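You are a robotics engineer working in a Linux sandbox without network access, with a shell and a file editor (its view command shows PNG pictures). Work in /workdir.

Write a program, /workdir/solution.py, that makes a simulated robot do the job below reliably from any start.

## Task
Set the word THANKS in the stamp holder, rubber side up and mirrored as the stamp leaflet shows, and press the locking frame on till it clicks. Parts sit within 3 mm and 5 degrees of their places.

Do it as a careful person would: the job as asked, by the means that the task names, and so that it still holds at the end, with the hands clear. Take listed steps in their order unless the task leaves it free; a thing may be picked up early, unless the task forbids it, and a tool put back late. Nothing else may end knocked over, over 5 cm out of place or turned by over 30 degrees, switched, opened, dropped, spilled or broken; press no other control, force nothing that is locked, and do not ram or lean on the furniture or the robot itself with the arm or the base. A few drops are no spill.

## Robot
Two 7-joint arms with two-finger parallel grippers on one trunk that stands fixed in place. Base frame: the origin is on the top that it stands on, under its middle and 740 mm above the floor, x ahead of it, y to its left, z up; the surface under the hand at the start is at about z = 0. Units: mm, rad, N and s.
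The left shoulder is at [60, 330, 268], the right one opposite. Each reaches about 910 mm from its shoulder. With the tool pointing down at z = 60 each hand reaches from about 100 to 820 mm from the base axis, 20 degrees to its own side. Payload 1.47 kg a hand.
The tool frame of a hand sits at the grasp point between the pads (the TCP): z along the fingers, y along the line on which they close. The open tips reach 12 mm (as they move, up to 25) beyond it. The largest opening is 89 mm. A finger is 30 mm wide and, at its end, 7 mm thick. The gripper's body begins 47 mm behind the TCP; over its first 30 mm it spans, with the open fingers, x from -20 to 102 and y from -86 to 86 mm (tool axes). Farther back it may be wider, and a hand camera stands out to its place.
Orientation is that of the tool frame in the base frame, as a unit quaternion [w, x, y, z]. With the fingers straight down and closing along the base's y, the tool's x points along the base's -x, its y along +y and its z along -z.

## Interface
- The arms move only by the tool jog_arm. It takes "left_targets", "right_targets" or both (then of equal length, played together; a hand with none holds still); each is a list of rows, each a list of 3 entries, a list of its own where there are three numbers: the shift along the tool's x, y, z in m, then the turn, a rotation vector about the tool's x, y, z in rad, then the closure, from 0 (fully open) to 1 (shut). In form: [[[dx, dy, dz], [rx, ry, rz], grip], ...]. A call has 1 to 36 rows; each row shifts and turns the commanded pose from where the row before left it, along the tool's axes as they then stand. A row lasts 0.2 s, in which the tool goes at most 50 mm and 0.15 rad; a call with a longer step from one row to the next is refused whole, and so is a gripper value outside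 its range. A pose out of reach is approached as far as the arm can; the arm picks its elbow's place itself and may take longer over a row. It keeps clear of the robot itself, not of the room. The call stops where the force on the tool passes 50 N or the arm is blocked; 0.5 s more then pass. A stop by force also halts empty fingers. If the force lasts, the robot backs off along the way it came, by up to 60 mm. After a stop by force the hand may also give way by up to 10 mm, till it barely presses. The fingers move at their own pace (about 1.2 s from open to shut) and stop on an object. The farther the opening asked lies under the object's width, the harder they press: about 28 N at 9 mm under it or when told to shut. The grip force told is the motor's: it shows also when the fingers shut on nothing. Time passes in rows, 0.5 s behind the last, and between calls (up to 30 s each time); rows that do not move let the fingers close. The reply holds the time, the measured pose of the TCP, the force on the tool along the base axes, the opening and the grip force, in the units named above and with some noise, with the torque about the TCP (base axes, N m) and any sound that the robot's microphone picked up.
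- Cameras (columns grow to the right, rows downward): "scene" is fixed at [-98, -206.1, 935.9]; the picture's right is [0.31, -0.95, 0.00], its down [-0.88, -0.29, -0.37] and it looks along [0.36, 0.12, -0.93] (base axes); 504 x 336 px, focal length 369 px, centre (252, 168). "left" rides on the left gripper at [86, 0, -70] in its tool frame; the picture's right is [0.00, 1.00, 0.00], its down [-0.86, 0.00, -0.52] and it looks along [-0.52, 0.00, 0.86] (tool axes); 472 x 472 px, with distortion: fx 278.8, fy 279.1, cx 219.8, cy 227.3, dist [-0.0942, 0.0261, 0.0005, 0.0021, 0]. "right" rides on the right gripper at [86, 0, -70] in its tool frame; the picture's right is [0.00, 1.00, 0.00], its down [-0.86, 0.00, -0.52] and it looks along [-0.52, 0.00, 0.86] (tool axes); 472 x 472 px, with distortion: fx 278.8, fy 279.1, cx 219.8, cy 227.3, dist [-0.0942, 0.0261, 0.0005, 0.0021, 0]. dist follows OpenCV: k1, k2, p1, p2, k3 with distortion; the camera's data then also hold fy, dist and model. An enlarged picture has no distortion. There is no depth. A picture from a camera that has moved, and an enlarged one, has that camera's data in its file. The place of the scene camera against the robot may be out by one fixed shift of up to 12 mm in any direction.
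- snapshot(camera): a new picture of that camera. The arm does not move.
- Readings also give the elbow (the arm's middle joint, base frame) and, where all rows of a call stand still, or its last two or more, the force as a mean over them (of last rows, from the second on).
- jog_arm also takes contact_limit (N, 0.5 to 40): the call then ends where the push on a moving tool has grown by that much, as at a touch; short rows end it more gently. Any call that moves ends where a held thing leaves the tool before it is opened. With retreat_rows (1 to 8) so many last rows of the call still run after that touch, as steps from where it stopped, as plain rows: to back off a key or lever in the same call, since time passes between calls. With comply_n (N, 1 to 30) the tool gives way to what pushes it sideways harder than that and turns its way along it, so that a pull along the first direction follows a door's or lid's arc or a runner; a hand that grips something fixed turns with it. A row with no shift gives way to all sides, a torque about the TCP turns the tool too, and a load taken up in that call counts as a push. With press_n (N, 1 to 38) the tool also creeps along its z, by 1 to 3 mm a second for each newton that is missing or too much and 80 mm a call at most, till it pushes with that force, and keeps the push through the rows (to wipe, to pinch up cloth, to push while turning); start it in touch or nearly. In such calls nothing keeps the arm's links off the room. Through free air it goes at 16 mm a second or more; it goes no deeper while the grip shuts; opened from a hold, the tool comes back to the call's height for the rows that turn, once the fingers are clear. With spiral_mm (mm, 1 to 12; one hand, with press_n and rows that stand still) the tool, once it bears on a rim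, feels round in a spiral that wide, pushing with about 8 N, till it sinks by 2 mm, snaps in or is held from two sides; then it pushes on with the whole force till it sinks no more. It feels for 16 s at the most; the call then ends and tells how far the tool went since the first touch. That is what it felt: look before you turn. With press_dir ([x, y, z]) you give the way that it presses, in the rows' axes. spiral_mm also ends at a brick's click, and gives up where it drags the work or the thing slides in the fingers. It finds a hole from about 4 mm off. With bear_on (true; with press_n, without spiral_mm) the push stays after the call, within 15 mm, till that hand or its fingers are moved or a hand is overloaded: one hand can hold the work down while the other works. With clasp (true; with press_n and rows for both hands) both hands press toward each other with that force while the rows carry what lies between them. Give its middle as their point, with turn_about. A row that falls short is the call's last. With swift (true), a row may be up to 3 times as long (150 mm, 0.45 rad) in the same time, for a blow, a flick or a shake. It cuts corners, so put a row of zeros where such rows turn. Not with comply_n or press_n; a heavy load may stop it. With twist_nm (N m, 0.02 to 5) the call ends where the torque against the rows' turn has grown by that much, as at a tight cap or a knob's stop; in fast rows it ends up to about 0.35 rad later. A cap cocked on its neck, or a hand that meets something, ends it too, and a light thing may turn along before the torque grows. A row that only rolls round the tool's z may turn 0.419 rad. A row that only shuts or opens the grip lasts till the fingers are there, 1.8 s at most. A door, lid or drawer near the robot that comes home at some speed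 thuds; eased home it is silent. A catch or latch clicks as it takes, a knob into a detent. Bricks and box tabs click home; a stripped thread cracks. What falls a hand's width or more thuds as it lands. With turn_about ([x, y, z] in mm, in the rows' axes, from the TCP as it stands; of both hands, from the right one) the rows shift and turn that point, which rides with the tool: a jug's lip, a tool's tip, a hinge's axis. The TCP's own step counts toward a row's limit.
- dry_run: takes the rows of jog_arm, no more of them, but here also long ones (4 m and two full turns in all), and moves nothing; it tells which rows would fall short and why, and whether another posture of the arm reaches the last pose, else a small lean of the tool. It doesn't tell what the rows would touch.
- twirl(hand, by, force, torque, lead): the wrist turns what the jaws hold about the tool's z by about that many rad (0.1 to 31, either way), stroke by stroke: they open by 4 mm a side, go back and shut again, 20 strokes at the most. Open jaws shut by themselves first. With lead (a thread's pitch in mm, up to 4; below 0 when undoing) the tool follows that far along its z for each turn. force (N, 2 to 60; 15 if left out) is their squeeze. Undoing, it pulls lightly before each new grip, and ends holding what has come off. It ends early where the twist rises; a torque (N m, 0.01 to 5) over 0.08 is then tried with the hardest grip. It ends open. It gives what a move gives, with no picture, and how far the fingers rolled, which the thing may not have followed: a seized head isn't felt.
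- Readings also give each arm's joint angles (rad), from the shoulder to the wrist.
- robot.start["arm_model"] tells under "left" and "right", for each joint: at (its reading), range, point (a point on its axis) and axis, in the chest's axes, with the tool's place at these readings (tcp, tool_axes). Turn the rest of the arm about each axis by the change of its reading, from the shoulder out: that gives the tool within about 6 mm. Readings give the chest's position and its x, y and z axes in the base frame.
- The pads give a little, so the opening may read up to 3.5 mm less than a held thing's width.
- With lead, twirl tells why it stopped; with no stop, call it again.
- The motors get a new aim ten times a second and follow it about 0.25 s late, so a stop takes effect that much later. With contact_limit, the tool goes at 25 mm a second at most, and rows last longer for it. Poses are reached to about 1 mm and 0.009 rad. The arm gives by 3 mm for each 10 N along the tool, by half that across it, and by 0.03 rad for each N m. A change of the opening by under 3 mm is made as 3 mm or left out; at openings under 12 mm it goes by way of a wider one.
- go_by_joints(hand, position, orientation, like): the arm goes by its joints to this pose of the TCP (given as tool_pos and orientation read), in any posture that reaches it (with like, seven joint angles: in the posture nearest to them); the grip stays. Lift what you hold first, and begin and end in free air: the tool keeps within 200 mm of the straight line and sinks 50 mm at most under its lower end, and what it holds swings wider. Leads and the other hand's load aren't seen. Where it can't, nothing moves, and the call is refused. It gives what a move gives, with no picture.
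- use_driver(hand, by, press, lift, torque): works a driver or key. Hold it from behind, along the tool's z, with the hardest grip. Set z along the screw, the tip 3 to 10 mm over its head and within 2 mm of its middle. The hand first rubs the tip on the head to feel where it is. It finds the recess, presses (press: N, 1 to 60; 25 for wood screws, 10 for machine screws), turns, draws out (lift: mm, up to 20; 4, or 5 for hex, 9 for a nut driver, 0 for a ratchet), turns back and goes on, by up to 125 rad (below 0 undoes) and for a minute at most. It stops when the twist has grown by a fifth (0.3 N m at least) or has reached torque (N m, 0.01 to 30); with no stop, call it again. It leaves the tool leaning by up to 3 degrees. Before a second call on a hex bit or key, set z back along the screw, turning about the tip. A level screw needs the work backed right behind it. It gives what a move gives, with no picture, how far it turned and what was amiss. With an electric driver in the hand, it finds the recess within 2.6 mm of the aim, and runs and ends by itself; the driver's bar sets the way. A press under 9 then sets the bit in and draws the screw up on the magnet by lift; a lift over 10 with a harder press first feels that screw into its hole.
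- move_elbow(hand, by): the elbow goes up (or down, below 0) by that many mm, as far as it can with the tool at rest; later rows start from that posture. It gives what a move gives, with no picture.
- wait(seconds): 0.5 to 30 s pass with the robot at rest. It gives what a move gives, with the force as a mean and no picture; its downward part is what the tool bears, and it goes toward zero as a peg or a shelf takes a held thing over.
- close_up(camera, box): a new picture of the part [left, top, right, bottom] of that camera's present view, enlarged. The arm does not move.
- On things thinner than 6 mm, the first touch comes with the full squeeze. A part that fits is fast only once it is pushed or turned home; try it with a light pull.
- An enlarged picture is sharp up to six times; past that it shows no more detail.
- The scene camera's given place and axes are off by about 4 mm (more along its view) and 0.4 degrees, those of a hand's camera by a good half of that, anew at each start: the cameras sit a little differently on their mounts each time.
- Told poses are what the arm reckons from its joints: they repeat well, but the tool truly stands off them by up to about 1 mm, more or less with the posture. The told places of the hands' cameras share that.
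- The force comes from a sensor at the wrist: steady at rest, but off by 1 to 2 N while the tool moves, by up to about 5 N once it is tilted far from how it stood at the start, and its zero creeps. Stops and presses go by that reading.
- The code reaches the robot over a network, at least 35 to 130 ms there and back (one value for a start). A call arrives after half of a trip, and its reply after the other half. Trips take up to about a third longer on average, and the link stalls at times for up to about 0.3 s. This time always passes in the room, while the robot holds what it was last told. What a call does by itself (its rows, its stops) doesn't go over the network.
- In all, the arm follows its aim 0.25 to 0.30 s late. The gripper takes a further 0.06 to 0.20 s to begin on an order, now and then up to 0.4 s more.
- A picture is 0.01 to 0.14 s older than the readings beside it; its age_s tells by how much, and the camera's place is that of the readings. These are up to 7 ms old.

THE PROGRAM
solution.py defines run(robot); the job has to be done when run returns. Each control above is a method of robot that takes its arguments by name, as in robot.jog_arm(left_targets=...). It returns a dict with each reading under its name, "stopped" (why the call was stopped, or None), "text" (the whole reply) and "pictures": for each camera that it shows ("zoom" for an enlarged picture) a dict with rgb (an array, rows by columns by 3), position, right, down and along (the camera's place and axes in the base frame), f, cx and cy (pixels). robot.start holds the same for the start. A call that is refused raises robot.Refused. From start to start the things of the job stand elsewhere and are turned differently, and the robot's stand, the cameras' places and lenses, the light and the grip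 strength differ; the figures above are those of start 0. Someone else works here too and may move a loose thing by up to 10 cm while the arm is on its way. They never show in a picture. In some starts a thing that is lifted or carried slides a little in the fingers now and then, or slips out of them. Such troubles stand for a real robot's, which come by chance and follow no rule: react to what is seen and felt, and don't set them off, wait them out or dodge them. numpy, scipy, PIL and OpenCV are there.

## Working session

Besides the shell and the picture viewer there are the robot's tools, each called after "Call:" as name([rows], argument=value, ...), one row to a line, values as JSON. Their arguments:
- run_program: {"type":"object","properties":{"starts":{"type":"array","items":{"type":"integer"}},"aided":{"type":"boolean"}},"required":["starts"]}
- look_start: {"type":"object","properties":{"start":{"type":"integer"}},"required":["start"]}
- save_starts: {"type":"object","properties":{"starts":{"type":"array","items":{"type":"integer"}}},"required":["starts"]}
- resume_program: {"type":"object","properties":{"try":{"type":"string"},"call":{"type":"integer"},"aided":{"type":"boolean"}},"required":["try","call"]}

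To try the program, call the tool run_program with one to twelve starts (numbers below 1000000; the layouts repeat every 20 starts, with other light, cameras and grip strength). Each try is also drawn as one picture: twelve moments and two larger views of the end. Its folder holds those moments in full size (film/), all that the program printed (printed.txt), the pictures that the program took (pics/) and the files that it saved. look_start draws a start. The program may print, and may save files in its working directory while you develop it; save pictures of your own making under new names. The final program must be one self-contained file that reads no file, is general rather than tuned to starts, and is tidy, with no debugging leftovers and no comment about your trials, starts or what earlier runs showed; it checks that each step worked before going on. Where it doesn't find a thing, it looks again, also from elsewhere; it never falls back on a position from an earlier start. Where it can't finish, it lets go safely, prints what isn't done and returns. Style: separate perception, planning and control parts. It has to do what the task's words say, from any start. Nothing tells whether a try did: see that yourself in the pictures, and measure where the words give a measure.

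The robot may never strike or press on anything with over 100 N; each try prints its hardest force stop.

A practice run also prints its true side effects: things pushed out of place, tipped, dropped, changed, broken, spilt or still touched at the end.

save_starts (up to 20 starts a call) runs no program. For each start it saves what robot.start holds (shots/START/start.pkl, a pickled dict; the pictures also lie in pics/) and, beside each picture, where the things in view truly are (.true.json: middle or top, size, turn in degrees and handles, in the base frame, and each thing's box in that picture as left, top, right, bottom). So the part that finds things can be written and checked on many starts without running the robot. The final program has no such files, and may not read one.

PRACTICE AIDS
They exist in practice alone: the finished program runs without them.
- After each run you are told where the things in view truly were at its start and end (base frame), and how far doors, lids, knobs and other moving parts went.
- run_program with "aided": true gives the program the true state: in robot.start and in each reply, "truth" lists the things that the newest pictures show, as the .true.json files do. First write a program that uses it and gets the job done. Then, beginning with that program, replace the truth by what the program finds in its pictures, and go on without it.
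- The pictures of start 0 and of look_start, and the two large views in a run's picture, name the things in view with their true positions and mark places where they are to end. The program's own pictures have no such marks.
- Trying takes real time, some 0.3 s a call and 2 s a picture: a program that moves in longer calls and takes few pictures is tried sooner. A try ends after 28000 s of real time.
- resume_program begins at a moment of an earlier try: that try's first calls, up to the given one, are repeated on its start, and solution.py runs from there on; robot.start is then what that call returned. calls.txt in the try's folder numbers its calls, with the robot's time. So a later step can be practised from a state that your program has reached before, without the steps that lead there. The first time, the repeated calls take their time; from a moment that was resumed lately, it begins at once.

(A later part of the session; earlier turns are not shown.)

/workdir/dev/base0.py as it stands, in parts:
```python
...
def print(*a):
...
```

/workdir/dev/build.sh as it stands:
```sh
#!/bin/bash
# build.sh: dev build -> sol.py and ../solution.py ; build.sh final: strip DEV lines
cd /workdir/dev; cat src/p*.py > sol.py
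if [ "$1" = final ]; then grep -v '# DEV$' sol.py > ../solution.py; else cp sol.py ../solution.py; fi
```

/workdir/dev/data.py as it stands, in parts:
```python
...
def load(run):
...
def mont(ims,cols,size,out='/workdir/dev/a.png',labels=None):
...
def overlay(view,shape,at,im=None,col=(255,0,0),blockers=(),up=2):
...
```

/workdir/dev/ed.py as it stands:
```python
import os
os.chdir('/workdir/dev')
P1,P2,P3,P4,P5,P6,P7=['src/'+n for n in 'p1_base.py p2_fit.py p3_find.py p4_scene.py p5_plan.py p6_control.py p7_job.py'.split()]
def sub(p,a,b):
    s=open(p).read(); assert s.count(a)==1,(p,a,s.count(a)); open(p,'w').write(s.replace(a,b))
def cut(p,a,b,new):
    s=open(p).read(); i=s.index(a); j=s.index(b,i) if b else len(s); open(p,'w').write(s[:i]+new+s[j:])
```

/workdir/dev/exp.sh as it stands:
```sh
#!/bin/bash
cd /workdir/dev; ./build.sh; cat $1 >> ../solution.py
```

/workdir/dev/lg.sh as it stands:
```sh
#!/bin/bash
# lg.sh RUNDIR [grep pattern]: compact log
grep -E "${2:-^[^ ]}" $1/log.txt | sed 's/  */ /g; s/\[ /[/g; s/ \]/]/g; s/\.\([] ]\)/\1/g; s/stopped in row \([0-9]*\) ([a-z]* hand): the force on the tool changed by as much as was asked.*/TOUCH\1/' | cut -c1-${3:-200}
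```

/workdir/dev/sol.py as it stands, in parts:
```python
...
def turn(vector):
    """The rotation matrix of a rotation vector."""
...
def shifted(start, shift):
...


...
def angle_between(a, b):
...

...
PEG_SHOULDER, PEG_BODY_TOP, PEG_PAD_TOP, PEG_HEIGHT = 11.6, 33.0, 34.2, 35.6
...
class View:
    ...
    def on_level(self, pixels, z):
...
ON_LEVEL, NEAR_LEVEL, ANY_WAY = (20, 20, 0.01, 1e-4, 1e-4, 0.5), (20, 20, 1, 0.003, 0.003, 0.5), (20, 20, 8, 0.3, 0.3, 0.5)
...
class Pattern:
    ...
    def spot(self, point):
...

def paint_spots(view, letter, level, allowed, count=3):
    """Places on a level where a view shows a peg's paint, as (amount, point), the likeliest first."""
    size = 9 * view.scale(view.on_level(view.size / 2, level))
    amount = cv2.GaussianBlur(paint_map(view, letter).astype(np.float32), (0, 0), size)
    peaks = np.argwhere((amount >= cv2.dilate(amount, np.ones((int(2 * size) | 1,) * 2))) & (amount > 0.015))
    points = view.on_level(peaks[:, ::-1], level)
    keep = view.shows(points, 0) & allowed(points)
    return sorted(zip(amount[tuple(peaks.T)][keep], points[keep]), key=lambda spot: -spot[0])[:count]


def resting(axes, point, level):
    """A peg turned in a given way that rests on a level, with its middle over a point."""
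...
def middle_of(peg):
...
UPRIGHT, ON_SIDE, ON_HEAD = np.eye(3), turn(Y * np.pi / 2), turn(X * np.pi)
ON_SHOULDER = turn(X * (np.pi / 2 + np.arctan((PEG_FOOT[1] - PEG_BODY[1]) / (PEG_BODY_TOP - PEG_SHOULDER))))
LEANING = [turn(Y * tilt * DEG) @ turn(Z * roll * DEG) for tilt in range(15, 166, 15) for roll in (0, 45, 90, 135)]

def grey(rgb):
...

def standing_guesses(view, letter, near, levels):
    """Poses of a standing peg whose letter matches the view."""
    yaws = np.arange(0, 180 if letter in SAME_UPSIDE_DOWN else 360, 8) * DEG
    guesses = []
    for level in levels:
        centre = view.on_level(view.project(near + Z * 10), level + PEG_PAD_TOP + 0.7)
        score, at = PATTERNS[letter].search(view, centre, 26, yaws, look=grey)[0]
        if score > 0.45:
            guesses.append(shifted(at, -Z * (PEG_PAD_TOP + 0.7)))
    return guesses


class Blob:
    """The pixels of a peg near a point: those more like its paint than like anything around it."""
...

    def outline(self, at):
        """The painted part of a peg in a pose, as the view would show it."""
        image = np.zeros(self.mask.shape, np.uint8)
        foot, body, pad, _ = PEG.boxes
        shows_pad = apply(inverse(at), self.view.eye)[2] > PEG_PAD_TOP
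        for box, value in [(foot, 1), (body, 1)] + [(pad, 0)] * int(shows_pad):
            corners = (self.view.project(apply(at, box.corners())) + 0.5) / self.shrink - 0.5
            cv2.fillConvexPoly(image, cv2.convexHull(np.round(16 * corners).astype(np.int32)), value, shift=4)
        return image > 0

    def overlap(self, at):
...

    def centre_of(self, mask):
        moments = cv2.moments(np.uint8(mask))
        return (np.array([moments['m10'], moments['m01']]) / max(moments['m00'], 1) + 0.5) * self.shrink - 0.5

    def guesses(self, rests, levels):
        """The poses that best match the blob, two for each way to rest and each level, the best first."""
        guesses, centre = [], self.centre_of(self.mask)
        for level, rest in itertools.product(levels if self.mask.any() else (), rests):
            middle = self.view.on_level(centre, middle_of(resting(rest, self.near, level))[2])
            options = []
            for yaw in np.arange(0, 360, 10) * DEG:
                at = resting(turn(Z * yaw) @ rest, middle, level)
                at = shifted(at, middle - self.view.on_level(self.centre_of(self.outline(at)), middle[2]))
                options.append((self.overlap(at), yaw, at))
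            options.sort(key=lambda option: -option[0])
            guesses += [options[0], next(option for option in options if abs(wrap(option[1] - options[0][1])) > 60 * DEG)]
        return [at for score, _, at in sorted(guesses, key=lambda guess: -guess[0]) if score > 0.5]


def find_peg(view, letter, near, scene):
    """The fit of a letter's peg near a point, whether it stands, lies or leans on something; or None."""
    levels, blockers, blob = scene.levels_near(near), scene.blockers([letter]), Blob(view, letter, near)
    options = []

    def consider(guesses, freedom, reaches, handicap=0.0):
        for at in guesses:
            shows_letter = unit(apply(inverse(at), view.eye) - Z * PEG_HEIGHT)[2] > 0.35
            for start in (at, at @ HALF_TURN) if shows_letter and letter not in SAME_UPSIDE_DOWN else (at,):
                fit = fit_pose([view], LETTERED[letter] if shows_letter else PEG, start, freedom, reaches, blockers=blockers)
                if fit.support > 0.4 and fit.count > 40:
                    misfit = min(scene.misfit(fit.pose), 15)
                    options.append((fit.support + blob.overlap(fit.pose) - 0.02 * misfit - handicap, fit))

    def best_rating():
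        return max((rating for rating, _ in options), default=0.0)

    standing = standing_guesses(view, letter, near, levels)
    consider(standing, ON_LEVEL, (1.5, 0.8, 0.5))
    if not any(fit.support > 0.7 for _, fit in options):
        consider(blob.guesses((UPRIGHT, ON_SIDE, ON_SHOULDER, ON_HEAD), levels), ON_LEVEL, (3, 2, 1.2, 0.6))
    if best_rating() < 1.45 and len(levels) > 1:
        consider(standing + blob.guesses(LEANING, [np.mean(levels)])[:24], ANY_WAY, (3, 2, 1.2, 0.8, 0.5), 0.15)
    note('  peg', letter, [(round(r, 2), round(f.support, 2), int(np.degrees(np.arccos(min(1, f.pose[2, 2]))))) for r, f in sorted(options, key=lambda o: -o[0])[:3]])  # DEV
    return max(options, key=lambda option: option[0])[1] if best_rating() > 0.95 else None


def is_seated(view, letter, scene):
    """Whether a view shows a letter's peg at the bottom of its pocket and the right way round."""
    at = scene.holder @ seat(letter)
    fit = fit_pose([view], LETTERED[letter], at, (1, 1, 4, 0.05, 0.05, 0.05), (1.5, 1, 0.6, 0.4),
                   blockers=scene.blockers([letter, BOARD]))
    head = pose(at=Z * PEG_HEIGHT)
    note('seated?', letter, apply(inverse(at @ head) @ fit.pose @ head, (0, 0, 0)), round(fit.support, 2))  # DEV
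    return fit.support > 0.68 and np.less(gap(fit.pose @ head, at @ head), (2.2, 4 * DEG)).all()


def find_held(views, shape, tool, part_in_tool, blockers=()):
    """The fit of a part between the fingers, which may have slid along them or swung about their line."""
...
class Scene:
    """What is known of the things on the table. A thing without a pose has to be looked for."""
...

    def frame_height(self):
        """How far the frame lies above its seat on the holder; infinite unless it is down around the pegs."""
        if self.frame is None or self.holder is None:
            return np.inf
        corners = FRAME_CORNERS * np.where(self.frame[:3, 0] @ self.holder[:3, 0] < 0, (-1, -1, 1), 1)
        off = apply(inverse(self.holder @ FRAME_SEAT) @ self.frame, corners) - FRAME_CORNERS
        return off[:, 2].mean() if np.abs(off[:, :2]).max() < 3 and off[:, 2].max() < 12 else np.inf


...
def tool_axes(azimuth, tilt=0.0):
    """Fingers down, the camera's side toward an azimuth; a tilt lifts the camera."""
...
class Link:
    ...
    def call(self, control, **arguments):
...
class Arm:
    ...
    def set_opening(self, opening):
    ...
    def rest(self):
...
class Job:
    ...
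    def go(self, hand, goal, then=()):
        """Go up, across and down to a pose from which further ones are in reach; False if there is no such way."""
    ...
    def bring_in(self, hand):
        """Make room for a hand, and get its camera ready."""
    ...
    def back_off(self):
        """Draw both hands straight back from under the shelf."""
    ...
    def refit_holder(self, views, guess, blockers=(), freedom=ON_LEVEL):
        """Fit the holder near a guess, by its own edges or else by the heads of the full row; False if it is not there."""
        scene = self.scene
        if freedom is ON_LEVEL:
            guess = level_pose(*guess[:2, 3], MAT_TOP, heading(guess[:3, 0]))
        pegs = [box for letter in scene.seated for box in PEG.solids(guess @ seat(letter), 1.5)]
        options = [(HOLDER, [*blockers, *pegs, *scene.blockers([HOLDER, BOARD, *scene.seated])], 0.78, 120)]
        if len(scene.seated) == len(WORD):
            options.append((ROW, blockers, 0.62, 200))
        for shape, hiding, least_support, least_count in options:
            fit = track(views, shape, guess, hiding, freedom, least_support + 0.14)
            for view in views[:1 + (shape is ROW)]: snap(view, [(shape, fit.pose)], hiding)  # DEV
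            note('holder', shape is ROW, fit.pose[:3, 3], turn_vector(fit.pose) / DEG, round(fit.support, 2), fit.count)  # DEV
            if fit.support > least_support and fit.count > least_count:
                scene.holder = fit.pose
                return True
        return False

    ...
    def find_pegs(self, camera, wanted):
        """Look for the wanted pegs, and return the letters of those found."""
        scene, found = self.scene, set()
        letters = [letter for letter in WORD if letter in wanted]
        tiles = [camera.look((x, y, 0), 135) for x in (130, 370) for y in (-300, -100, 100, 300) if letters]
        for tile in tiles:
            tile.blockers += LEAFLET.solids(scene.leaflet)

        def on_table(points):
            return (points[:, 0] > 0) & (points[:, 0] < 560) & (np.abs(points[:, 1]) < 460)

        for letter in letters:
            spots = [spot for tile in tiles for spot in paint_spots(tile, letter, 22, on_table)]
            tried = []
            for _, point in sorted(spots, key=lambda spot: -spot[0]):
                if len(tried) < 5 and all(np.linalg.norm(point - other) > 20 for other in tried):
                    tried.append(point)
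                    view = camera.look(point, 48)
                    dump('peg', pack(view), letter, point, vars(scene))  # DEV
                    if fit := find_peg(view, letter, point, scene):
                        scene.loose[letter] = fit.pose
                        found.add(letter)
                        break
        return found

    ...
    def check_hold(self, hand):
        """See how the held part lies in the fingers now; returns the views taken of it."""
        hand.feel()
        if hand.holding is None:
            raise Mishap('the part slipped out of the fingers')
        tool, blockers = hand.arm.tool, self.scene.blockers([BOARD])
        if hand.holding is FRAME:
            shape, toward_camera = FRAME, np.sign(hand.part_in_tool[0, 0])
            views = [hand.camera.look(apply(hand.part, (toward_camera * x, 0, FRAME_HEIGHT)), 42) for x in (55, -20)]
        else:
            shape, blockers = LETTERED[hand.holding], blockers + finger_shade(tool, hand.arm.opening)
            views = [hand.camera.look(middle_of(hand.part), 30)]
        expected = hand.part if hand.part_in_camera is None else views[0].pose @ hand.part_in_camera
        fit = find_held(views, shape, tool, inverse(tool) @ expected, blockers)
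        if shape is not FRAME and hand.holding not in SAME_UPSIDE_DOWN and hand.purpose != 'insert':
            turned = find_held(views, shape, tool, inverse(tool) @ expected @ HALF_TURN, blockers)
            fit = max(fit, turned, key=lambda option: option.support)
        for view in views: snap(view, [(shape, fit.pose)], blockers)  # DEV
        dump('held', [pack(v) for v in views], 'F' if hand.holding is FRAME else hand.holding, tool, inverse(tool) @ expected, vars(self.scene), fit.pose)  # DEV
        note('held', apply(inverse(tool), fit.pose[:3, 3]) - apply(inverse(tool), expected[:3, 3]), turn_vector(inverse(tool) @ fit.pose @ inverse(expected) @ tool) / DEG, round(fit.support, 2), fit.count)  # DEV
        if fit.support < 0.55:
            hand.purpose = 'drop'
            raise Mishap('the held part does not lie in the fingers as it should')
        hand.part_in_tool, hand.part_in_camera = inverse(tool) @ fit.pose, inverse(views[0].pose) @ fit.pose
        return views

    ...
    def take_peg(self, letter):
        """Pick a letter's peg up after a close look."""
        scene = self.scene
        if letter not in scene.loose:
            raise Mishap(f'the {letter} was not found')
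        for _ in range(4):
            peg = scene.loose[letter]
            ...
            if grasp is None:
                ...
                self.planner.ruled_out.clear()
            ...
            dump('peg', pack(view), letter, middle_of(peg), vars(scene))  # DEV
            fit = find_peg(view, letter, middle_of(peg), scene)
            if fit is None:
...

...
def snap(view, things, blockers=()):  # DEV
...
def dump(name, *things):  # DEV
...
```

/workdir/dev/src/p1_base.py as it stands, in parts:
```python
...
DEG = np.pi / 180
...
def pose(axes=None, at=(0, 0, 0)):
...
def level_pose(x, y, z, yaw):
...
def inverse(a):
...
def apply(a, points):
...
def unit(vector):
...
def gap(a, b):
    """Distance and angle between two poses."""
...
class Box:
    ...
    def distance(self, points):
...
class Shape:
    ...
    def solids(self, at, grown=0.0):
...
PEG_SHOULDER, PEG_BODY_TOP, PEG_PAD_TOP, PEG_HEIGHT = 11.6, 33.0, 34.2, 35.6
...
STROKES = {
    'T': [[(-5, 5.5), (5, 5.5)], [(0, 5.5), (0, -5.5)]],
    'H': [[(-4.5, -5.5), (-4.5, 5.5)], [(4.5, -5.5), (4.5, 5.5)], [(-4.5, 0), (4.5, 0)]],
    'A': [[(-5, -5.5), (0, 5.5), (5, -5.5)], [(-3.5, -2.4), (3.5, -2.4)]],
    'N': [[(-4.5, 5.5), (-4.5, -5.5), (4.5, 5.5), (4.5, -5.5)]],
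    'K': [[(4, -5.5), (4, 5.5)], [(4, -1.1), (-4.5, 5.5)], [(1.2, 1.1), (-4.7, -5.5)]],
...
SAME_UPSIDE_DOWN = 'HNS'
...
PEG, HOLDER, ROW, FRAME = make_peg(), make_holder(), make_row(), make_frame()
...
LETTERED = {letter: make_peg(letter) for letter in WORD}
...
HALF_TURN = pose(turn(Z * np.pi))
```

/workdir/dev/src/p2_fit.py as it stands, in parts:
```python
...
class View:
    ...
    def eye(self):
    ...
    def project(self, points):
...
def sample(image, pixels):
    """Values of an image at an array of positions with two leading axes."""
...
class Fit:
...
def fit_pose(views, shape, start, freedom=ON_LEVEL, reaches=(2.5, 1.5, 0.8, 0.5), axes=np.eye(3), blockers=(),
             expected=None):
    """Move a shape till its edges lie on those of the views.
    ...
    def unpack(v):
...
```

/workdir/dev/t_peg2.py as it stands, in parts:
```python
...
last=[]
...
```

View /workdir/dev/a.png

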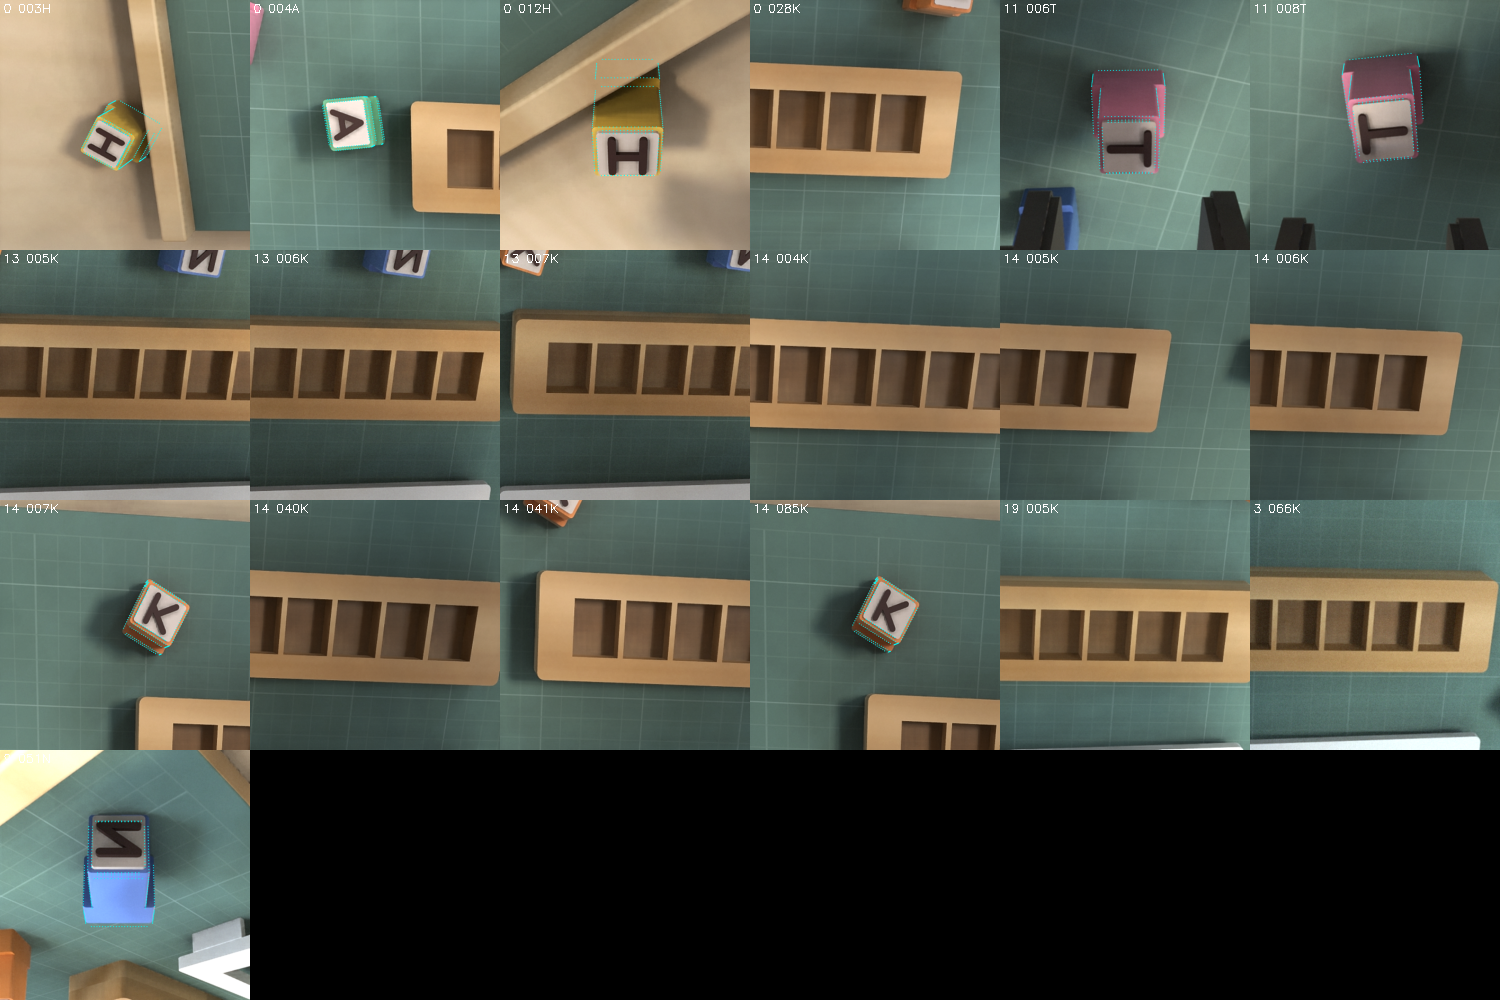

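```bash
cd /workdir/dev; python3 - <<'E'
from ed import *
sub(P3,'''def standing_guesses(''','''def shows_letter(view, peg):
    return unit(apply(inverse(peg), view.eye) - Z * PEG_HEIGHT)[2] > 0.35


def turned_round(view, letter, peg):
    """Whether a view shows the dark strokes of a peg's letter half a turn from where its pose has them."""
    if letter in SAME_UPSIDE_DOWN or not shows_letter(view, peg):
        return False
    points = np.vstack([np.linspace((*a, PEG_HEIGHT), (*b, PEG_HEIGHT), 12)
                        for stroke in STROKES[letter] for a, b in zip(stroke, stroke[1:])])
    as_posed, turned = (grey(sample(view.smooth, view.project(apply(at, points))[None])).mean() for at in (peg, peg @ HALF_TURN))
    return turned < 0.9 * as_posed


def standing_guesses(''')
cut(P3,'''            shows_letter = unit(''','''    def best_rating''','''            shape = LETTERED[letter] if shows_letter(view, at) else PEG
            fit = fit_pose([view], shape, at, freedom, reaches, blockers=blockers)
            if turned_round(view, letter, fit.pose):
                fit = fit_pose([view], shape, fit.pose @ HALF_TURN, freedom, reaches, blockers=blockers)
            if fit.support > 0.4 and fit.count > 40:
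                misfit = min(scene.misfit(fit.pose), 15)
                options.append((fit.support + blob.overlap(fit.pose) - 0.02 * misfit - handicap, fit))

''')
sub(P3,'''    return fit.support > 0.68 and np.less(gap(fit.pose @ head, at @ head), (2.2, 4 * DEG)).all()''',
'''    in_place = np.less(gap(fit.pose @ head, at @ head), (2.2, 4 * DEG)).all()
    return fit.support > 0.68 and in_place and not turned_round(view, letter, fit.pose)''')
cut(P7,"        if shape is not FRAME and hand.holding not in SAME","        for view in views: snap(view, [(shape, fit.pose)], blockers)",'''        if shape is not FRAME and turned_round(views[0], hand.holding, fit.pose):
            fit = find_held(views, shape, tool, inverse(tool) @ fit.pose @ HALF_TURN, blockers)
''')
sub(P3,"def paint_spots(view, letter, level, allowed, count=3):","def paint_spots(view, letter, level, allowed, count=8):")
cut(P7,"        for letter in letters:\n            spots","                    tried.append",'''        def unlikeliness(spot):
            """Wood looks much like some of the paints, so spots on the holder come last."""
            return HOLDER.solids(scene.holder)[0].distance(spot[1]) < 4, -spot[0]

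        for letter in letters:
            spots = [spot for tile in tiles for spot in paint_spots(tile, letter, 22, on_table)]
            tried = []
            for _, point in sorted(spots, key=unlikeliness):
                if len(tried) < 12 and all(np.linalg.norm(point - other) > 20 for other in tried):
''')
E
./build.sh; timeout 570 python3 t_peg2.py '021_start1[14]' | tail -4
```

```text
14 040 K [] 1.8
14 041 K [] 1.8
14 085 K [(1.34, 0.8, 0.0), (1.18, 0.8, 0.0)] 1.6
27 [0.   1.44 1.69 1.84] 0.6975903246137831
```

Call:
run_program(starts=[0,7,9,11,14,3], aided=true)

```text
start 0: the program ran to its end; ended at 547 s after 485 calls; force stops 0; side effects: none; picture: runs/022_start0/film.png
truly, at the start (base frame, mm): pink letter peg middle [160.0, -160.0, 28.0], turned -108.0 degrees; yellow letter peg middle [291.0, -236.0, 18.0], turned 148.0 degrees; green letter peg middle [196.0, -110.0, 28.0], turned 7.0 degrees; blue letter peg middle [115.0, 30.0, 28.0], turned -9.0 degrees; orange letter peg middle [152.0, 72.0, 28.0], turned -5.0 degrees; purple letter peg middle [145.0, 128.0, 28.0], turned -120.0 degrees; locking frame middle [295.0, 0.0, 18.0], turned -88.0 degrees; stamp leaflet middle [479.0, 55.0, 133.0], turned -88.0 degrees; stamp holder middle [209.0, 0.0, 21.0], turned -90.0 degrees; stamp project board middle [227.0, 0.0, 14.0], turned -90.0 degrees; red twine spool middle [577.0, -530.0, 40.0], turned 90.0 degrees
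truly, at the end (base frame, mm): pink letter peg middle [209.0, -58.0, 38.0], turned -90.0 degrees; yellow letter peg middle [209.0, -34.0, 38.0], turned 90.0 degrees; green letter peg middle [209.0, -11.0, 38.0], turned -90.0 degrees; blue letter peg middle [209.0, 12.0, 38.0], turned 90.0 degrees; orange letter peg middle [209.0, 35.0, 38.0], turned -90.0 degrees; purple letter peg middle [249.0, 144.0, 28.0], turned 180.0 degrees; locking frame middle [295.0, 0.0, 18.0], turned -88.0 degrees; red twine spool middle [577.0, -530.0, 40.0], turned 90.0 degrees
the holder is no longer where it was
the holder is no longer where it was
the holder is no longer where it was
the holder is no longer where it was
the holder is no longer where it was
the holder is no longer where it was
the holder is no longer where it was
the holder is no longer where it was
the holder is no longer where it was
the holder is no longer where it was
Not done: these letters are not set: S.
Not done: the frame has not clicked on.

start 7: the program ran to its end; ended at 828 s after 723 calls; force stops 0; side effects: none; picture: runs/022_start7/film.png
truly, at the start (base frame, mm): pink letter peg middle [270.0, 173.0, 28.0], turned -62.0 degrees; yellow letter peg middle [333.0, -173.0, 28.0], turned 109.0 degrees; green letter peg middle [70.0, 63.0, 11.0], turned -105.0 degrees; blue letter peg middle [129.0, 152.0, 28.0], turned 24.0 degrees; orange letter peg middle [65.0, -51.0, 11.0], turned 132.0 degrees; purple letter peg middle [142.0, -110.0, 28.0], turned -14.0 degrees; locking frame middle [305.0, -29.0, 18.0], turned -108.0 degrees; stamp leaflet middle [489.0, -46.0, 133.0], turned -87.0 degrees; stamp holder middle [209.0, 0.0, 21.0], turned -90.0 degrees; stamp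 project board middle [227.0, 0.0, 14.0], turned -90.0 degrees; purple scrapbook album middle [517.0, 575.0, 48.0], turned -95.0 degrees; grey scrapbook album middle [517.0, 575.0, 16.0], turned -87.0 degrees
truly, at the end (base frame, mm): pink letter peg middle [209.0, -58.0, 38.0], turned -90.0 degrees; yellow letter peg middle [209.0, -35.0, 38.0], turned 90.0 degrees; green letter peg middle [209.0, -12.0, 38.0], turned -90.0 degrees; blue letter peg middle [209.0, 11.0, 38.0], turned 90.0 degrees; orange letter peg middle [335.0, -290.0, 11.0], turned 180.0 degrees; purple letter peg middle [142.0, -110.0, 28.0], turned -14.0 degrees; locking frame middle [305.0, -29.0, 18.0], turned -108.0 degrees; red twine spool middle [577.0, -530.0, 40.0], turned 90.0 degrees
the A is no longer where it was
the K is no longer where it was
the K is no longer where it was
the K is no longer where it was
the K is no longer where it was
the K is no longer where it was
the K is no longer where it was
the K is no longer where it was
the K is no longer where it was
the K is no longer where it was
the K is no longer where it was
Not done: these letters are not set: K, S.
Not done: the frame has not clicked on.

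start 9: the program ran to its end; ended at 568 s after 508 calls; force stops 0; side effects: none; picture: runs/022_start9/film.png
truly, at the start (base frame, mm): pink letter peg middle [139.0, -46.0, 28.0], turned 12.0 degrees; yellow letter peg middle [297.0, -122.0, 28.0], turned -125.0 degrees; green letter peg middle [142.0, 157.0, 28.0], turned -11.0 degrees; blue letter peg middle [58.0, -98.0, 10.0], turned 30.0 degrees; orange letter peg middle [205.0, 143.0, 28.0], turned 149.0 degrees; purple letter peg middle [126.0, 10.0, 28.0], turned -152.0 degrees; locking frame middle [295.0, 0.0, 18.0], turned -88.0 degrees; stamp leaflet middle [482.0, -91.0, 133.0], turned -92.0 degrees; stamp holder middle [209.0, 0.0, 21.0], turned -90.0 degrees; stamp project board middle [227.0, 0.0, 14.0], turned -90.0 degrees
truly, at the end (base frame, mm): pink letter peg middle [209.0, -58.0, 38.0], turned -90.0 degrees; yellow letter peg middle [209.0, -34.0, 38.0], turned -90.0 degrees; green letter peg middle [209.0, -11.0, 38.0], turned -90.0 degrees; blue letter peg middle [209.0, 12.0, 38.0], turned 90.0 degrees; orange letter peg middle [209.0, 36.0, 38.0], turned -90.0 degrees; purple letter peg middle [255.0, 66.0, 20.0], turned 90.0 degrees; locking frame middle [296.0, 0.0, 18.0], turned -88.0 degrees; red twine spool middle [577.0, -530.0, 40.0], turned 90.0 degrees; stamp leaflet middle [482.0, -91.0, 133.0], turned -92.0 degrees
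the holder is no longer where it was
the holder is no longer where it was
the holder is no longer where it was
the holder is no longer where it was
the holder is no longer where it was
the holder is no longer where it was
the holder is no longer where it was
the holder is no longer where it was
the holder is no longer where it was
the right arm was stopped on its way: stopped (right hand): the held thing left the tool; the commanded pose is now the measured one
Not done: these letters are not set: S.
Not done: the frame has not clicked on.

start 11: the program ran to its end; ended at 459 s after 756 calls; force stops 0; side effects: none; picture: runs/022_start11/film.png
truly, at the start (base frame, mm): pink letter peg middle [206.0, 192.0, 28.0], turned 14.0 degrees; yellow letter peg middle [288.0, -112.0, 28.0], turned -58.0 degrees; green letter peg middle [73.0, 144.0, 11.0], turned -37.0 degrees; blue letter peg middle [263.0, 174.0, 28.0], turned 105.0 degrees; orange letter peg middle [60.0, 102.0, 11.0], turned 117.0 degrees; locking frame middle [295.0, 50.0, 18.0], turned -88.0 degrees; stamp leaflet middle [475.0, 34.0, 133.0], turned -87.0 degrees; stamp holder middle [209.0, 50.0, 21.0], turned -90.0 degrees; stamp project board middle [227.0, 50.0, 14.0], turned -90.0 degrees; purple scrapbook album middle [517.0, 625.0, 48.0], turned -95.0 degrees; grey scrapbook album middle [517.0, 625.0, 16.0], turned -87.0 degrees
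truly, at the end (base frame, mm): pink letter peg middle [209.0, -8.0, 38.0], turned -90.0 degrees; yellow letter peg middle [209.0, 15.0, 38.0], turned -90.0 degrees; green letter peg middle [73.0, 144.0, 11.0], turned -37.0 degrees; blue letter peg middle [263.0, 174.0, 28.0], turned 105.0 degrees; orange letter peg middle [60.0, 102.0, 11.0], turned 117.0 degrees; purple letter peg middle [77.0, -5.0, 10.0], turned -163.0 degrees; locking frame middle [295.0, 50.0, 18.0], turned -88.0 degrees; red twine spool middle [577.0, -480.0, 40.0], turned 90.0 degrees
no grasp was found for the A
no grasp was found for the A
no grasp was found for the A
no grasp was found for the A
no grasp was found for the A
no grasp was found for the A
no grasp was found for the A
no grasp was found for the A
no grasp was found for the A
no grasp was found for the A
Not done: these letters are not set: A, N, K, S.
Not done: the frame has not clicked on.

start 14: the program ran to its end; ended at 442 s after 426 calls; force stops 0; side effects: none; picture: runs/022_start14/film.png
truly, at the start (base frame, mm): pink letter peg middle [88.0, 233.0, 10.0], turned -166.0 degrees; yellow letter peg middle [308.0, -75.0, 28.0], turned -50.0 degrees; green letter peg middle [153.0, -124.0, 28.0], turned 33.0 degrees; blue letter peg middle [196.0, 202.0, 28.0], turned -100.0 degrees; orange letter peg middle [153.0, -27.0, 28.0], turned -117.0 degrees; purple letter peg middle [78.0, -50.0, 11.0], turned -67.0 degrees; locking frame middle [295.0, 50.0, 18.0], turned -88.0 degrees; stamp leaflet middle [474.0, 60.0, 133.0], turned -88.0 degrees; stamp holder middle [209.0, 50.0, 21.0], turned -90.0 degrees; stamp project board middle [227.0, 50.0, 14.0], turned -90.0 degrees
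truly, at the end (base frame, mm): pink letter peg middle [262.0, 192.0, 28.0], turned 0.0 degrees; yellow letter peg middle [308.0, -75.0, 28.0], turned -50.0 degrees; green letter peg middle [153.0, -124.0, 28.0], turned 33.0 degrees; blue letter peg middle [196.0, 202.0, 28.0], turned -100.0 degrees; orange letter peg middle [153.0, -27.0, 28.0], turned -117.0 degrees; purple letter peg middle [78.0, -50.0, 11.0], turned -67.0 degrees; locking frame middle [295.0, 50.0, 18.0], turned -88.0 degrees; red twine spool middle [577.0, -480.0, 40.0], turned 90.0 degrees
the T is no longer where it was
the T is no longer where it was
the T is no longer where it was
the T is no longer where it was
the T is no longer where it was
the T is no longer where it was
the T is no longer where it was
Not done: these letters are not set: T, H, A, N, K, S.
Not done: the frame has not clicked on.

start 3: the program ran to its end; ended at 456 s after 491 calls; force stops 0; side effects: none; picture: runs/022_start3/film.png
truly, at the start (base frame, mm): pink letter peg middle [177.0, 207.0, 10.0], turned -80.0 degrees; yellow letter peg middle [414.0, -144.0, 28.0], turned 13.0 degrees; green letter peg middle [304.0, -137.0, 28.0], turned -114.0 degrees; blue letter peg middle [349.0, 121.0, 28.0], turned 144.0 degrees; orange letter peg middle [252.0, -87.0, 28.0], turned -74.0 degrees; purple letter peg middle [223.0, -40.0, 28.0], turned 132.0 degrees; locking frame middle [395.0, 0.0, 18.0], turned -88.0 degrees; stamp leaflet middle [567.0, 1.0, 133.0], turned -90.0 degrees; stamp holder middle [309.0, 0.0, 21.0], turned -90.0 degrees; stamp project board middle [327.0, 0.0, 14.0], turned -90.0 degrees
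truly, at the end (base frame, mm): pink letter peg middle [358.0, -157.0, 20.0], turned 120.0 degrees; yellow letter peg middle [414.0, -144.0, 28.0], turned 13.0 degrees; green letter peg middle [304.0, -137.0, 28.0], turned -114.0 degrees; blue letter peg middle [349.0, 121.0, 28.0], turned 144.0 degrees; orange letter peg middle [252.0, -87.0, 28.0], turned -74.0 degrees; purple letter peg middle [223.0, -40.0, 28.0], turned 132.0 degrees; locking frame middle [395.0, 0.0, 18.0], turned -88.0 degrees; red twine spool middle [677.0, -530.0, 40.0], turned 90.0 degrees
the T is no longer where it was
the T is no longer where it was
the T is no longer where it was
the T is no longer where it was
the T is no longer where it was
the T is no longer where it was
the T is no longer where it was
the T is no longer where it was
Not done: these letters are not set: T, H, A, N, K, S.
Not done: the frame has not clicked on.
```

```bash
cd /workdir/runs; ../dev/lg.sh 022_start0 '^(MISHAP|holder)' 120 | grep -B1 -m2 MISHAP;  python3 - <<'E'
import sys; sys.path.insert(0,'/workdir/dev')
from data import *; from sol import *
import re,sol
np.set_printoptions(precision=2,suppress=True,linewidth=200)
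last=[]
sol.note=lambda *a: last.append(a[-1])
ims=[];lab=[]
for s in (7,14,3):
    fs=sorted(glob.glob(f'022_start{s}/peg*.pkl')); n=0; seen=set()
    for f in fs:
        v,L,near,sv=pickle.load(open(f,'rb')); sc=Scene(); vars(sc).update(sv); v=unpack(v)
        if v.eye[2]>300 or (L,*np.round(v.eye/30)) in seen: continue
        seen.add((L,*np.round(v.eye/30)))
        fit=find_peg(v,L,near,sc)
        if fit is None:
            b=Blob(v,L,near); print(s,f[-7:-4],L,near,v.eye,last[-1],b.mask.sum())
            at=sc.loose[L]; ims.append(overlay(v,PEG,at,col=(0,255,255))); ims.append(np.uint8(b.mask)*255); lab+=[f'{s} {f[-7:-4]}{L}','']
mont(ims[:12],6,250,labels=lab)
E
```

```text
holder False [208.97 2.36 10.16] [-0.03 0.08 -89.87] 1.00 101
MISHAP the holder is no longer where it was
--
holder False [209.27 2.25 9.96] [0.05 0.05 -89.83] 1.00 106
MISHAP the holder is no longer where it was
7 017 A [70.81 64.77 11.02] [ 38.32  73.63 192.71] [] 0
7 056 K [ 334.   -288.     11.02] [ 334.56 -414.03   90.88] [] 828
14 022 T [226. -96.  20.] [349.54 -53.64 125.59] [] 2825
3 041 T [ 358. -156.   20.] [ 423.26 -267.88  101.19] [] 2749
```

View /workdir/dev/a.png

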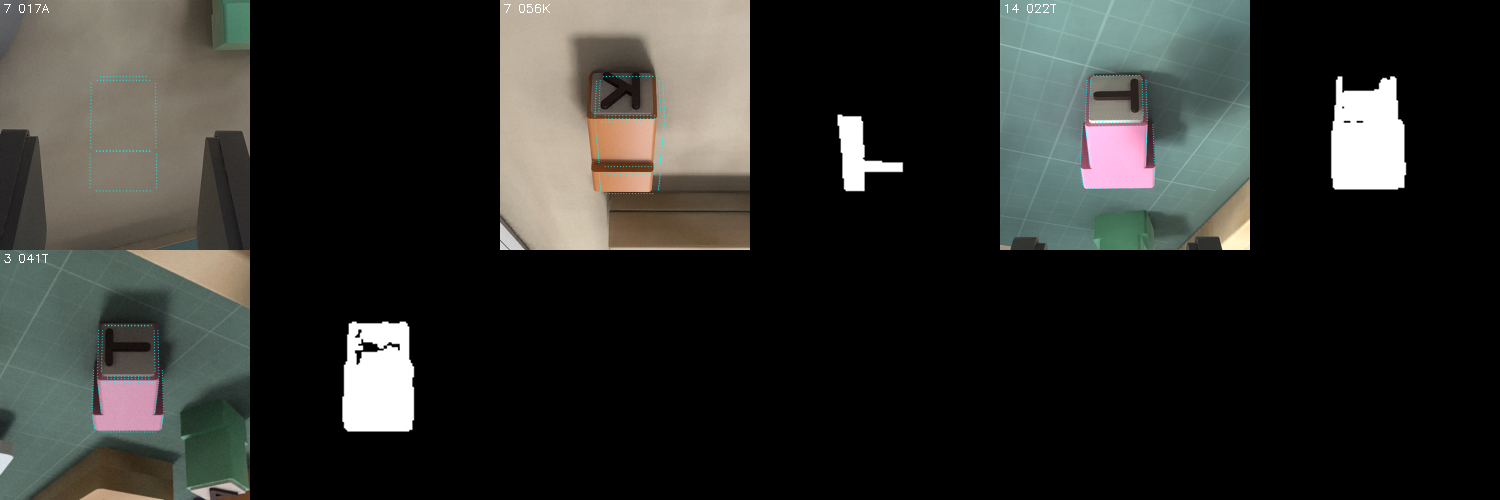

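```bash
cd /workdir/dev; python3 - <<'E'
from ed import *
cut(P3,'    def outline(self, at):','    def centre_of(','''    def outline(self, at, with_pad):
        """A peg in a pose as the view would show it, with or without its pad, whose grey may pass for paint."""
        image = np.zeros(self.mask.shape, np.uint8)
        foot, body, pad, _ = PEG.boxes
        shows_pad = apply(inverse(at), self.view.eye)[2] > PEG_PAD_TOP
        for box, value in [(foot, 1), (body, 1)] + [(pad, int(with_pad))] * int(shows_pad):
            corners = (self.view.project(apply(at, box.corners())) + 0.5) / self.shrink - 0.5
            cv2.fillConvexPoly(image, cv2.convexHull(np.round(16 * corners).astype(np.int32)), value, shift=4)
        return image > 0

    def overlap(self, at, pads=(False, True)):
        outlines = [self.outline(at, with_pad) for with_pad in pads]
        return max((outline & self.mask).sum() / max((outline | self.mask).sum(), 1) for outline in outlines)

''')
sub(P3,'''            for yaw in np.arange(0, 360, 10) * DEG:
                at = resting(turn(Z * yaw) @ rest, middle, level)
                at = shifted(at, middle - self.view.on_level(self.centre_of(self.outline(at)), middle[2]))
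                options.append((self.overlap(at), yaw, at))
''','''            for yaw, with_pad in itertools.product(np.arange(0, 360, 10) * DEG, (False, True)):
                at = resting(turn(Z * yaw) @ rest, middle, level)
                if shows_letter(self.view, at) or not with_pad:
                    at = shifted(at, middle - self.view.on_level(self.centre_of(self.outline(at, with_pad)), middle[2]))
                    options.append((self.overlap(at, [with_pad]), yaw, at))
''')
sub(P3,"def find_peg(view, letter, near, scene):","def find_peg(view, letter, near, scene, last=None):")
sub(P3,'''    consider(standing, ON_LEVEL, (1.5, 0.8, 0.5))
''','''    consider(standing, ON_LEVEL, (1.5, 0.8, 0.5))
    if last is not None:
        nudged = [shifted(last, (x, y, 0)) for x in (-2, 0, 2) for y in (-2, 0, 2)]
        consider(nudged, ON_LEVEL, (2, 1.2, 0.6))
        if scene.is_propped(last):
            consider(nudged, ANY_WAY, (2, 1.2, 0.8, 0.5))
''')
sub(P3,'''    if best_rating() < 1.45 and len(levels) > 1:''','''    if best_rating() < 1.45 and len(levels) > 1 and not any(fit.support > 0.82 for _, fit in options):''')
sub(P3,'''    return max(options, key=lambda option: option[0])[1] if best_rating() > 0.95 else None''','''    rating, fit = max(options, key=lambda option: option[0], default=(0.0, None))
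    return fit if rating > 0.95 or fit and fit.support > 0.68 else None''')
sub(P4,'''    def frame_height(''','''    def is_propped(self, peg):
        """Whether a peg leans on something, rather than standing or lying flat."""
        return min(abs(angle_between(peg[:3, 2], Z) - np.arccos(rest[2, 2])) for rest in RESTS) > 0.5 * DEG or self.misfit(peg) > 1

    def frame_height(''')
sub(P3,'''LEANING = ''','''RESTS = (UPRIGHT, ON_SIDE, ON_SHOULDER, ON_HEAD)
LEANING = ''')
sub(P3,"blob.guesses((UPRIGHT, ON_SIDE, ON_SHOULDER, ON_HEAD), levels)","blob.guesses(RESTS, levels)")
sub(P7,"fit = find_peg(view, letter, middle_of(peg), scene)","fit = find_peg(view, letter, middle_of(peg), scene, peg)")
sub(P7,"0.78, 120)]","0.78, 60)]")
E
./build.sh; cat > t10.py <<'E'
import sys; sys.path.insert(0,'/workdir/dev')
from data import *; from sol import *
import sol
np.set_printoptions(precision=2,suppress=True,linewidth=200)
last=[]
sol.note=lambda *a: last.append(a[-1])
for s,k in ((7,17),(7,56),(14,22),(3,41)):
    v,L,near,sv=pickle.load(open(f'/workdir/runs/022_start{s}/peg{k:03d}.pkl','rb')); sc=Scene(); vars(sc).update(sv); v=unpack(v)
    for l in (None,sc.loose[L]):
        fit=find_peg(v,L,near,sc,l); print(s,k,[tuple(map(float,x)) for x in last[-1]],fit and gap(fit.pose,sc.loose[L]))
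E
python3 t10.py; ./lg.sh ../runs/022_start11 '^(hover|MISHAP|no route|set down|  dry|  declined|mount)' 230 | awk '/hover H/{f=1} f' | head -24;  ./lg.sh ../runs/022_start14 '^(hover|MISHAP|no route|set down|  dry|  declined|mount)' 200 | head -16
```

```text
7 17 [] None
7 17 [] None
7 56 [] None
7 56 [(1.34, 0.96, 97.0), (1.34, 0.96, 97.0), (1.34, 0.95, 97.0)] (np.float64(2.8524419454121324), np.float64(3.1409003917957774))
14 22 [(1.9, 1.0, 90.0)] (np.float64(0.3119493749981802), np.float64(0.010743314255192064))
14 22 [(1.9, 1.0, 90.0), (1.9, 1.0, 90.0), (1.69, 0.83, 90.0)] (np.float64(0.3120142302572802), np.float64(0.010738803977115465))
3 41 [(1.87, 0.95, 90.0)] (np.float64(1.0928057470256514), np.float64(0.0060445616190287306))
3 41 [(1.87, 0.95, 90.0), (1.87, 0.95, 90.0), (1.6, 0.7, 90.0)] (np.float64(1.0921482155153406), np.float64(0.006052009851334188))
hover H insert right tip [4.5 0 24.8] tool z [0 0 -1] [287.44 -110.78 10] [0.06 0] 0.90
 declined go_by_joints was refused: it found no way there; nothing moved
 declined go_by_joints was refused: it found no way there; nothing moved
 declined go_by_joints was refused: it found no way there; nothing moved
 declined go_by_joints was refused: it found no way there; nothing moved
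no route right [82.12 157.34 92.69] [1.07 -0.33 0.08 2.22 0.03 1.25 -0.43]
 declined go_by_joints was refused: it found no way there; nothing moved
 declined go_by_joints was refused: it found no way there; nothing moved
 declined go_by_joints was refused: it found no way there; nothing moved
 declined go_by_joints was refused: it found no way there; nothing moved
no route right [81.39 156.39 91.09] [1.07 -0.33 0.08 2.22 0.03 1.25 -0.43]
 declined go_by_joints was refused: it found no way there; nothing moved
 declined go_by_joints was refused: it found no way there; nothing moved
 declined go_by_joints was refused: it found no way there; nothing moved
 declined go_by_joints was refused: it found no way there; nothing moved
no route right [83.59 159.24 90.88] [1.07 -0.33 0.08 2.22 0.03 1.25 -0.43]
 declined go_by_joints was refused: it found no way there; nothing moved
 declined go_by_joints was refused: it found no way there; nothing moved
 declined go_by_joints was refused: it found no way there; nothing moved
 declined go_by_joints was refused: it found no way there; nothing moved
no route right [80.66 155.45 94.49] [1.07 -0.33 0.08 2.22 0.03 1.25 -0.43]
 declined go_by_joints was refused: it found no way there; nothing moved
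 declined go_by_joints was refused: it found no way there; nothing moved
 declined go_by_joints was refused: it found no way there; nothing moved
mount [1.7 -1.69 -0.87] [-0.02 0.07 0.05] [208.72 49.31 10.44]
 declined go_by_joints was refused: it found no way there; nothing moved
 declined go_by_joints was refused: it found no way there; nothing moved
 declined go_by_joints was refused: it found no way there; nothing moved
 declined go_by_joints was refused: it found no way there; nothing moved
no route right [82.39 234.45 89.79] [0.84 -0.44 -0.02 2.01 0.16 1.6 -2.37]
 declined go_by_joints was refused: it found no way there; nothing moved
 declined go_by_joints was refused: it found no way there; nothing moved
 declined go_by_joints was refused: it found no way there; nothing moved
 declined go_by_joints was refused: it found no way there; nothing moved
no route right [83.5 233.8 91.32] [0.84 -0.44 -0.02 2.01 0.16 1.6 -2.37]
 declined go_by_joints was refused: it found no way there; nothing moved
 declined go_by_joints was refused: it found no way there; nothing moved
 declined go_by_joints was refused: it found no way there; nothing moved
 declined go_by_joints was refused: it found no way there; nothing moved
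no route right [84.61 233.14 92.86] [0.84 -0.44 -0.02 2.01 0.16 1.6 -2.37]
```

```bash
cd /workdir/dev; cat > e2.py <<'E'


def run(robot):
    import pickle
    job = Job(robot); job.back_off(); out = []
    job.scene.board = level_pose(227, 50, 0, -np.pi / 2)
    for side, cols in (('right', [((0, 0), (230, -30)), ((60, 330), (200, 130)), ((60, 330), (110, 130)), ((60, -330), (230, -100))]), ('left', [((0, 0), (200, 100)), ((60, 330), (130, 110))])):
        hand = job.hands[side]; job.bring_in(hand); arm = hand.arm
        arm.set_opening(34)
        for col, stage in cols:
            for az in range(0, 360, 45):
                at = pose(tool_axes(az * DEG), (230, 20 * hand.outward, 160))
                if not job.go(hand, at): continue
                for tilt, z in ((0, 35), (0, 125), (30, 35), (60, 35), (-25, 35)):
                    a = pose(tool_axes(az * DEG, tilt * DEG), (*stage, z)); b = pose(a[:3, :3], (*col, z))
                    rows = arm.rows([a, b])
                    try: text = job.link.call('dry_run', **{side + '_targets': rows})['text']
                    except Refusal as r: text = str(r)
                    out.append((side, col, az, tilt, z, a, b, text[:300]))
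    pickle.dump(out, open('out.pkl', 'wb'))
E
./exp.sh e2.py
```

```text
(no output)
```

Call:
run_program(starts=[14], aided=true)

```text
start 14: the program ran to its end; ended at 144 s after 302 calls; force stops 0; side effects: none; picture: runs/023_start14/film.png
truly, at the start (base frame, mm): pink letter peg middle [88.0, 233.0, 10.0], turned -166.0 degrees; yellow letter peg middle [308.0, -75.0, 28.0], turned -50.0 degrees; green letter peg middle [153.0, -124.0, 28.0], turned 33.0 degrees; blue letter peg middle [196.0, 202.0, 28.0], turned -100.0 degrees; orange letter peg middle [153.0, -27.0, 28.0], turned -117.0 degrees; purple letter peg middle [78.0, -50.0, 11.0], turned -67.0 degrees; locking frame middle [295.0, 50.0, 18.0], turned -88.0 degrees; stamp leaflet middle [474.0, 60.0, 133.0], turned -88.0 degrees; stamp holder middle [209.0, 50.0, 21.0], turned -90.0 degrees; stamp project board middle [227.0, 50.0, 14.0], turned -90.0 degrees
truly, at the end (base frame, mm): pink letter peg middle [88.0, 233.0, 10.0], turned -166.0 degrees; yellow letter peg middle [308.0, -75.0, 28.0], turned -50.0 degrees; green letter peg middle [153.0, -124.0, 28.0], turned 33.0 degrees; blue letter peg middle [196.0, 202.0, 28.0], turned -100.0 degrees; orange letter peg middle [153.0, -27.0, 28.0], turned -117.0 degrees; purple letter peg middle [78.0, -50.0, 11.0], turned -67.0 degrees; locking frame middle [295.0, 50.0, 18.0], turned -88.0 degrees; stamp holder middle [209.0, 50.0, 21.0], turned -90.0 degrees; stamp project board middle [227.0, 50.0, 14.0], turned -90.0 degrees; stamp leaflet middle [474.0, 60.0, 133.0], turned -88.0 degrees; red twine spool middle [577.0, -480.0, 40.0], turned 90.0 degrees
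```

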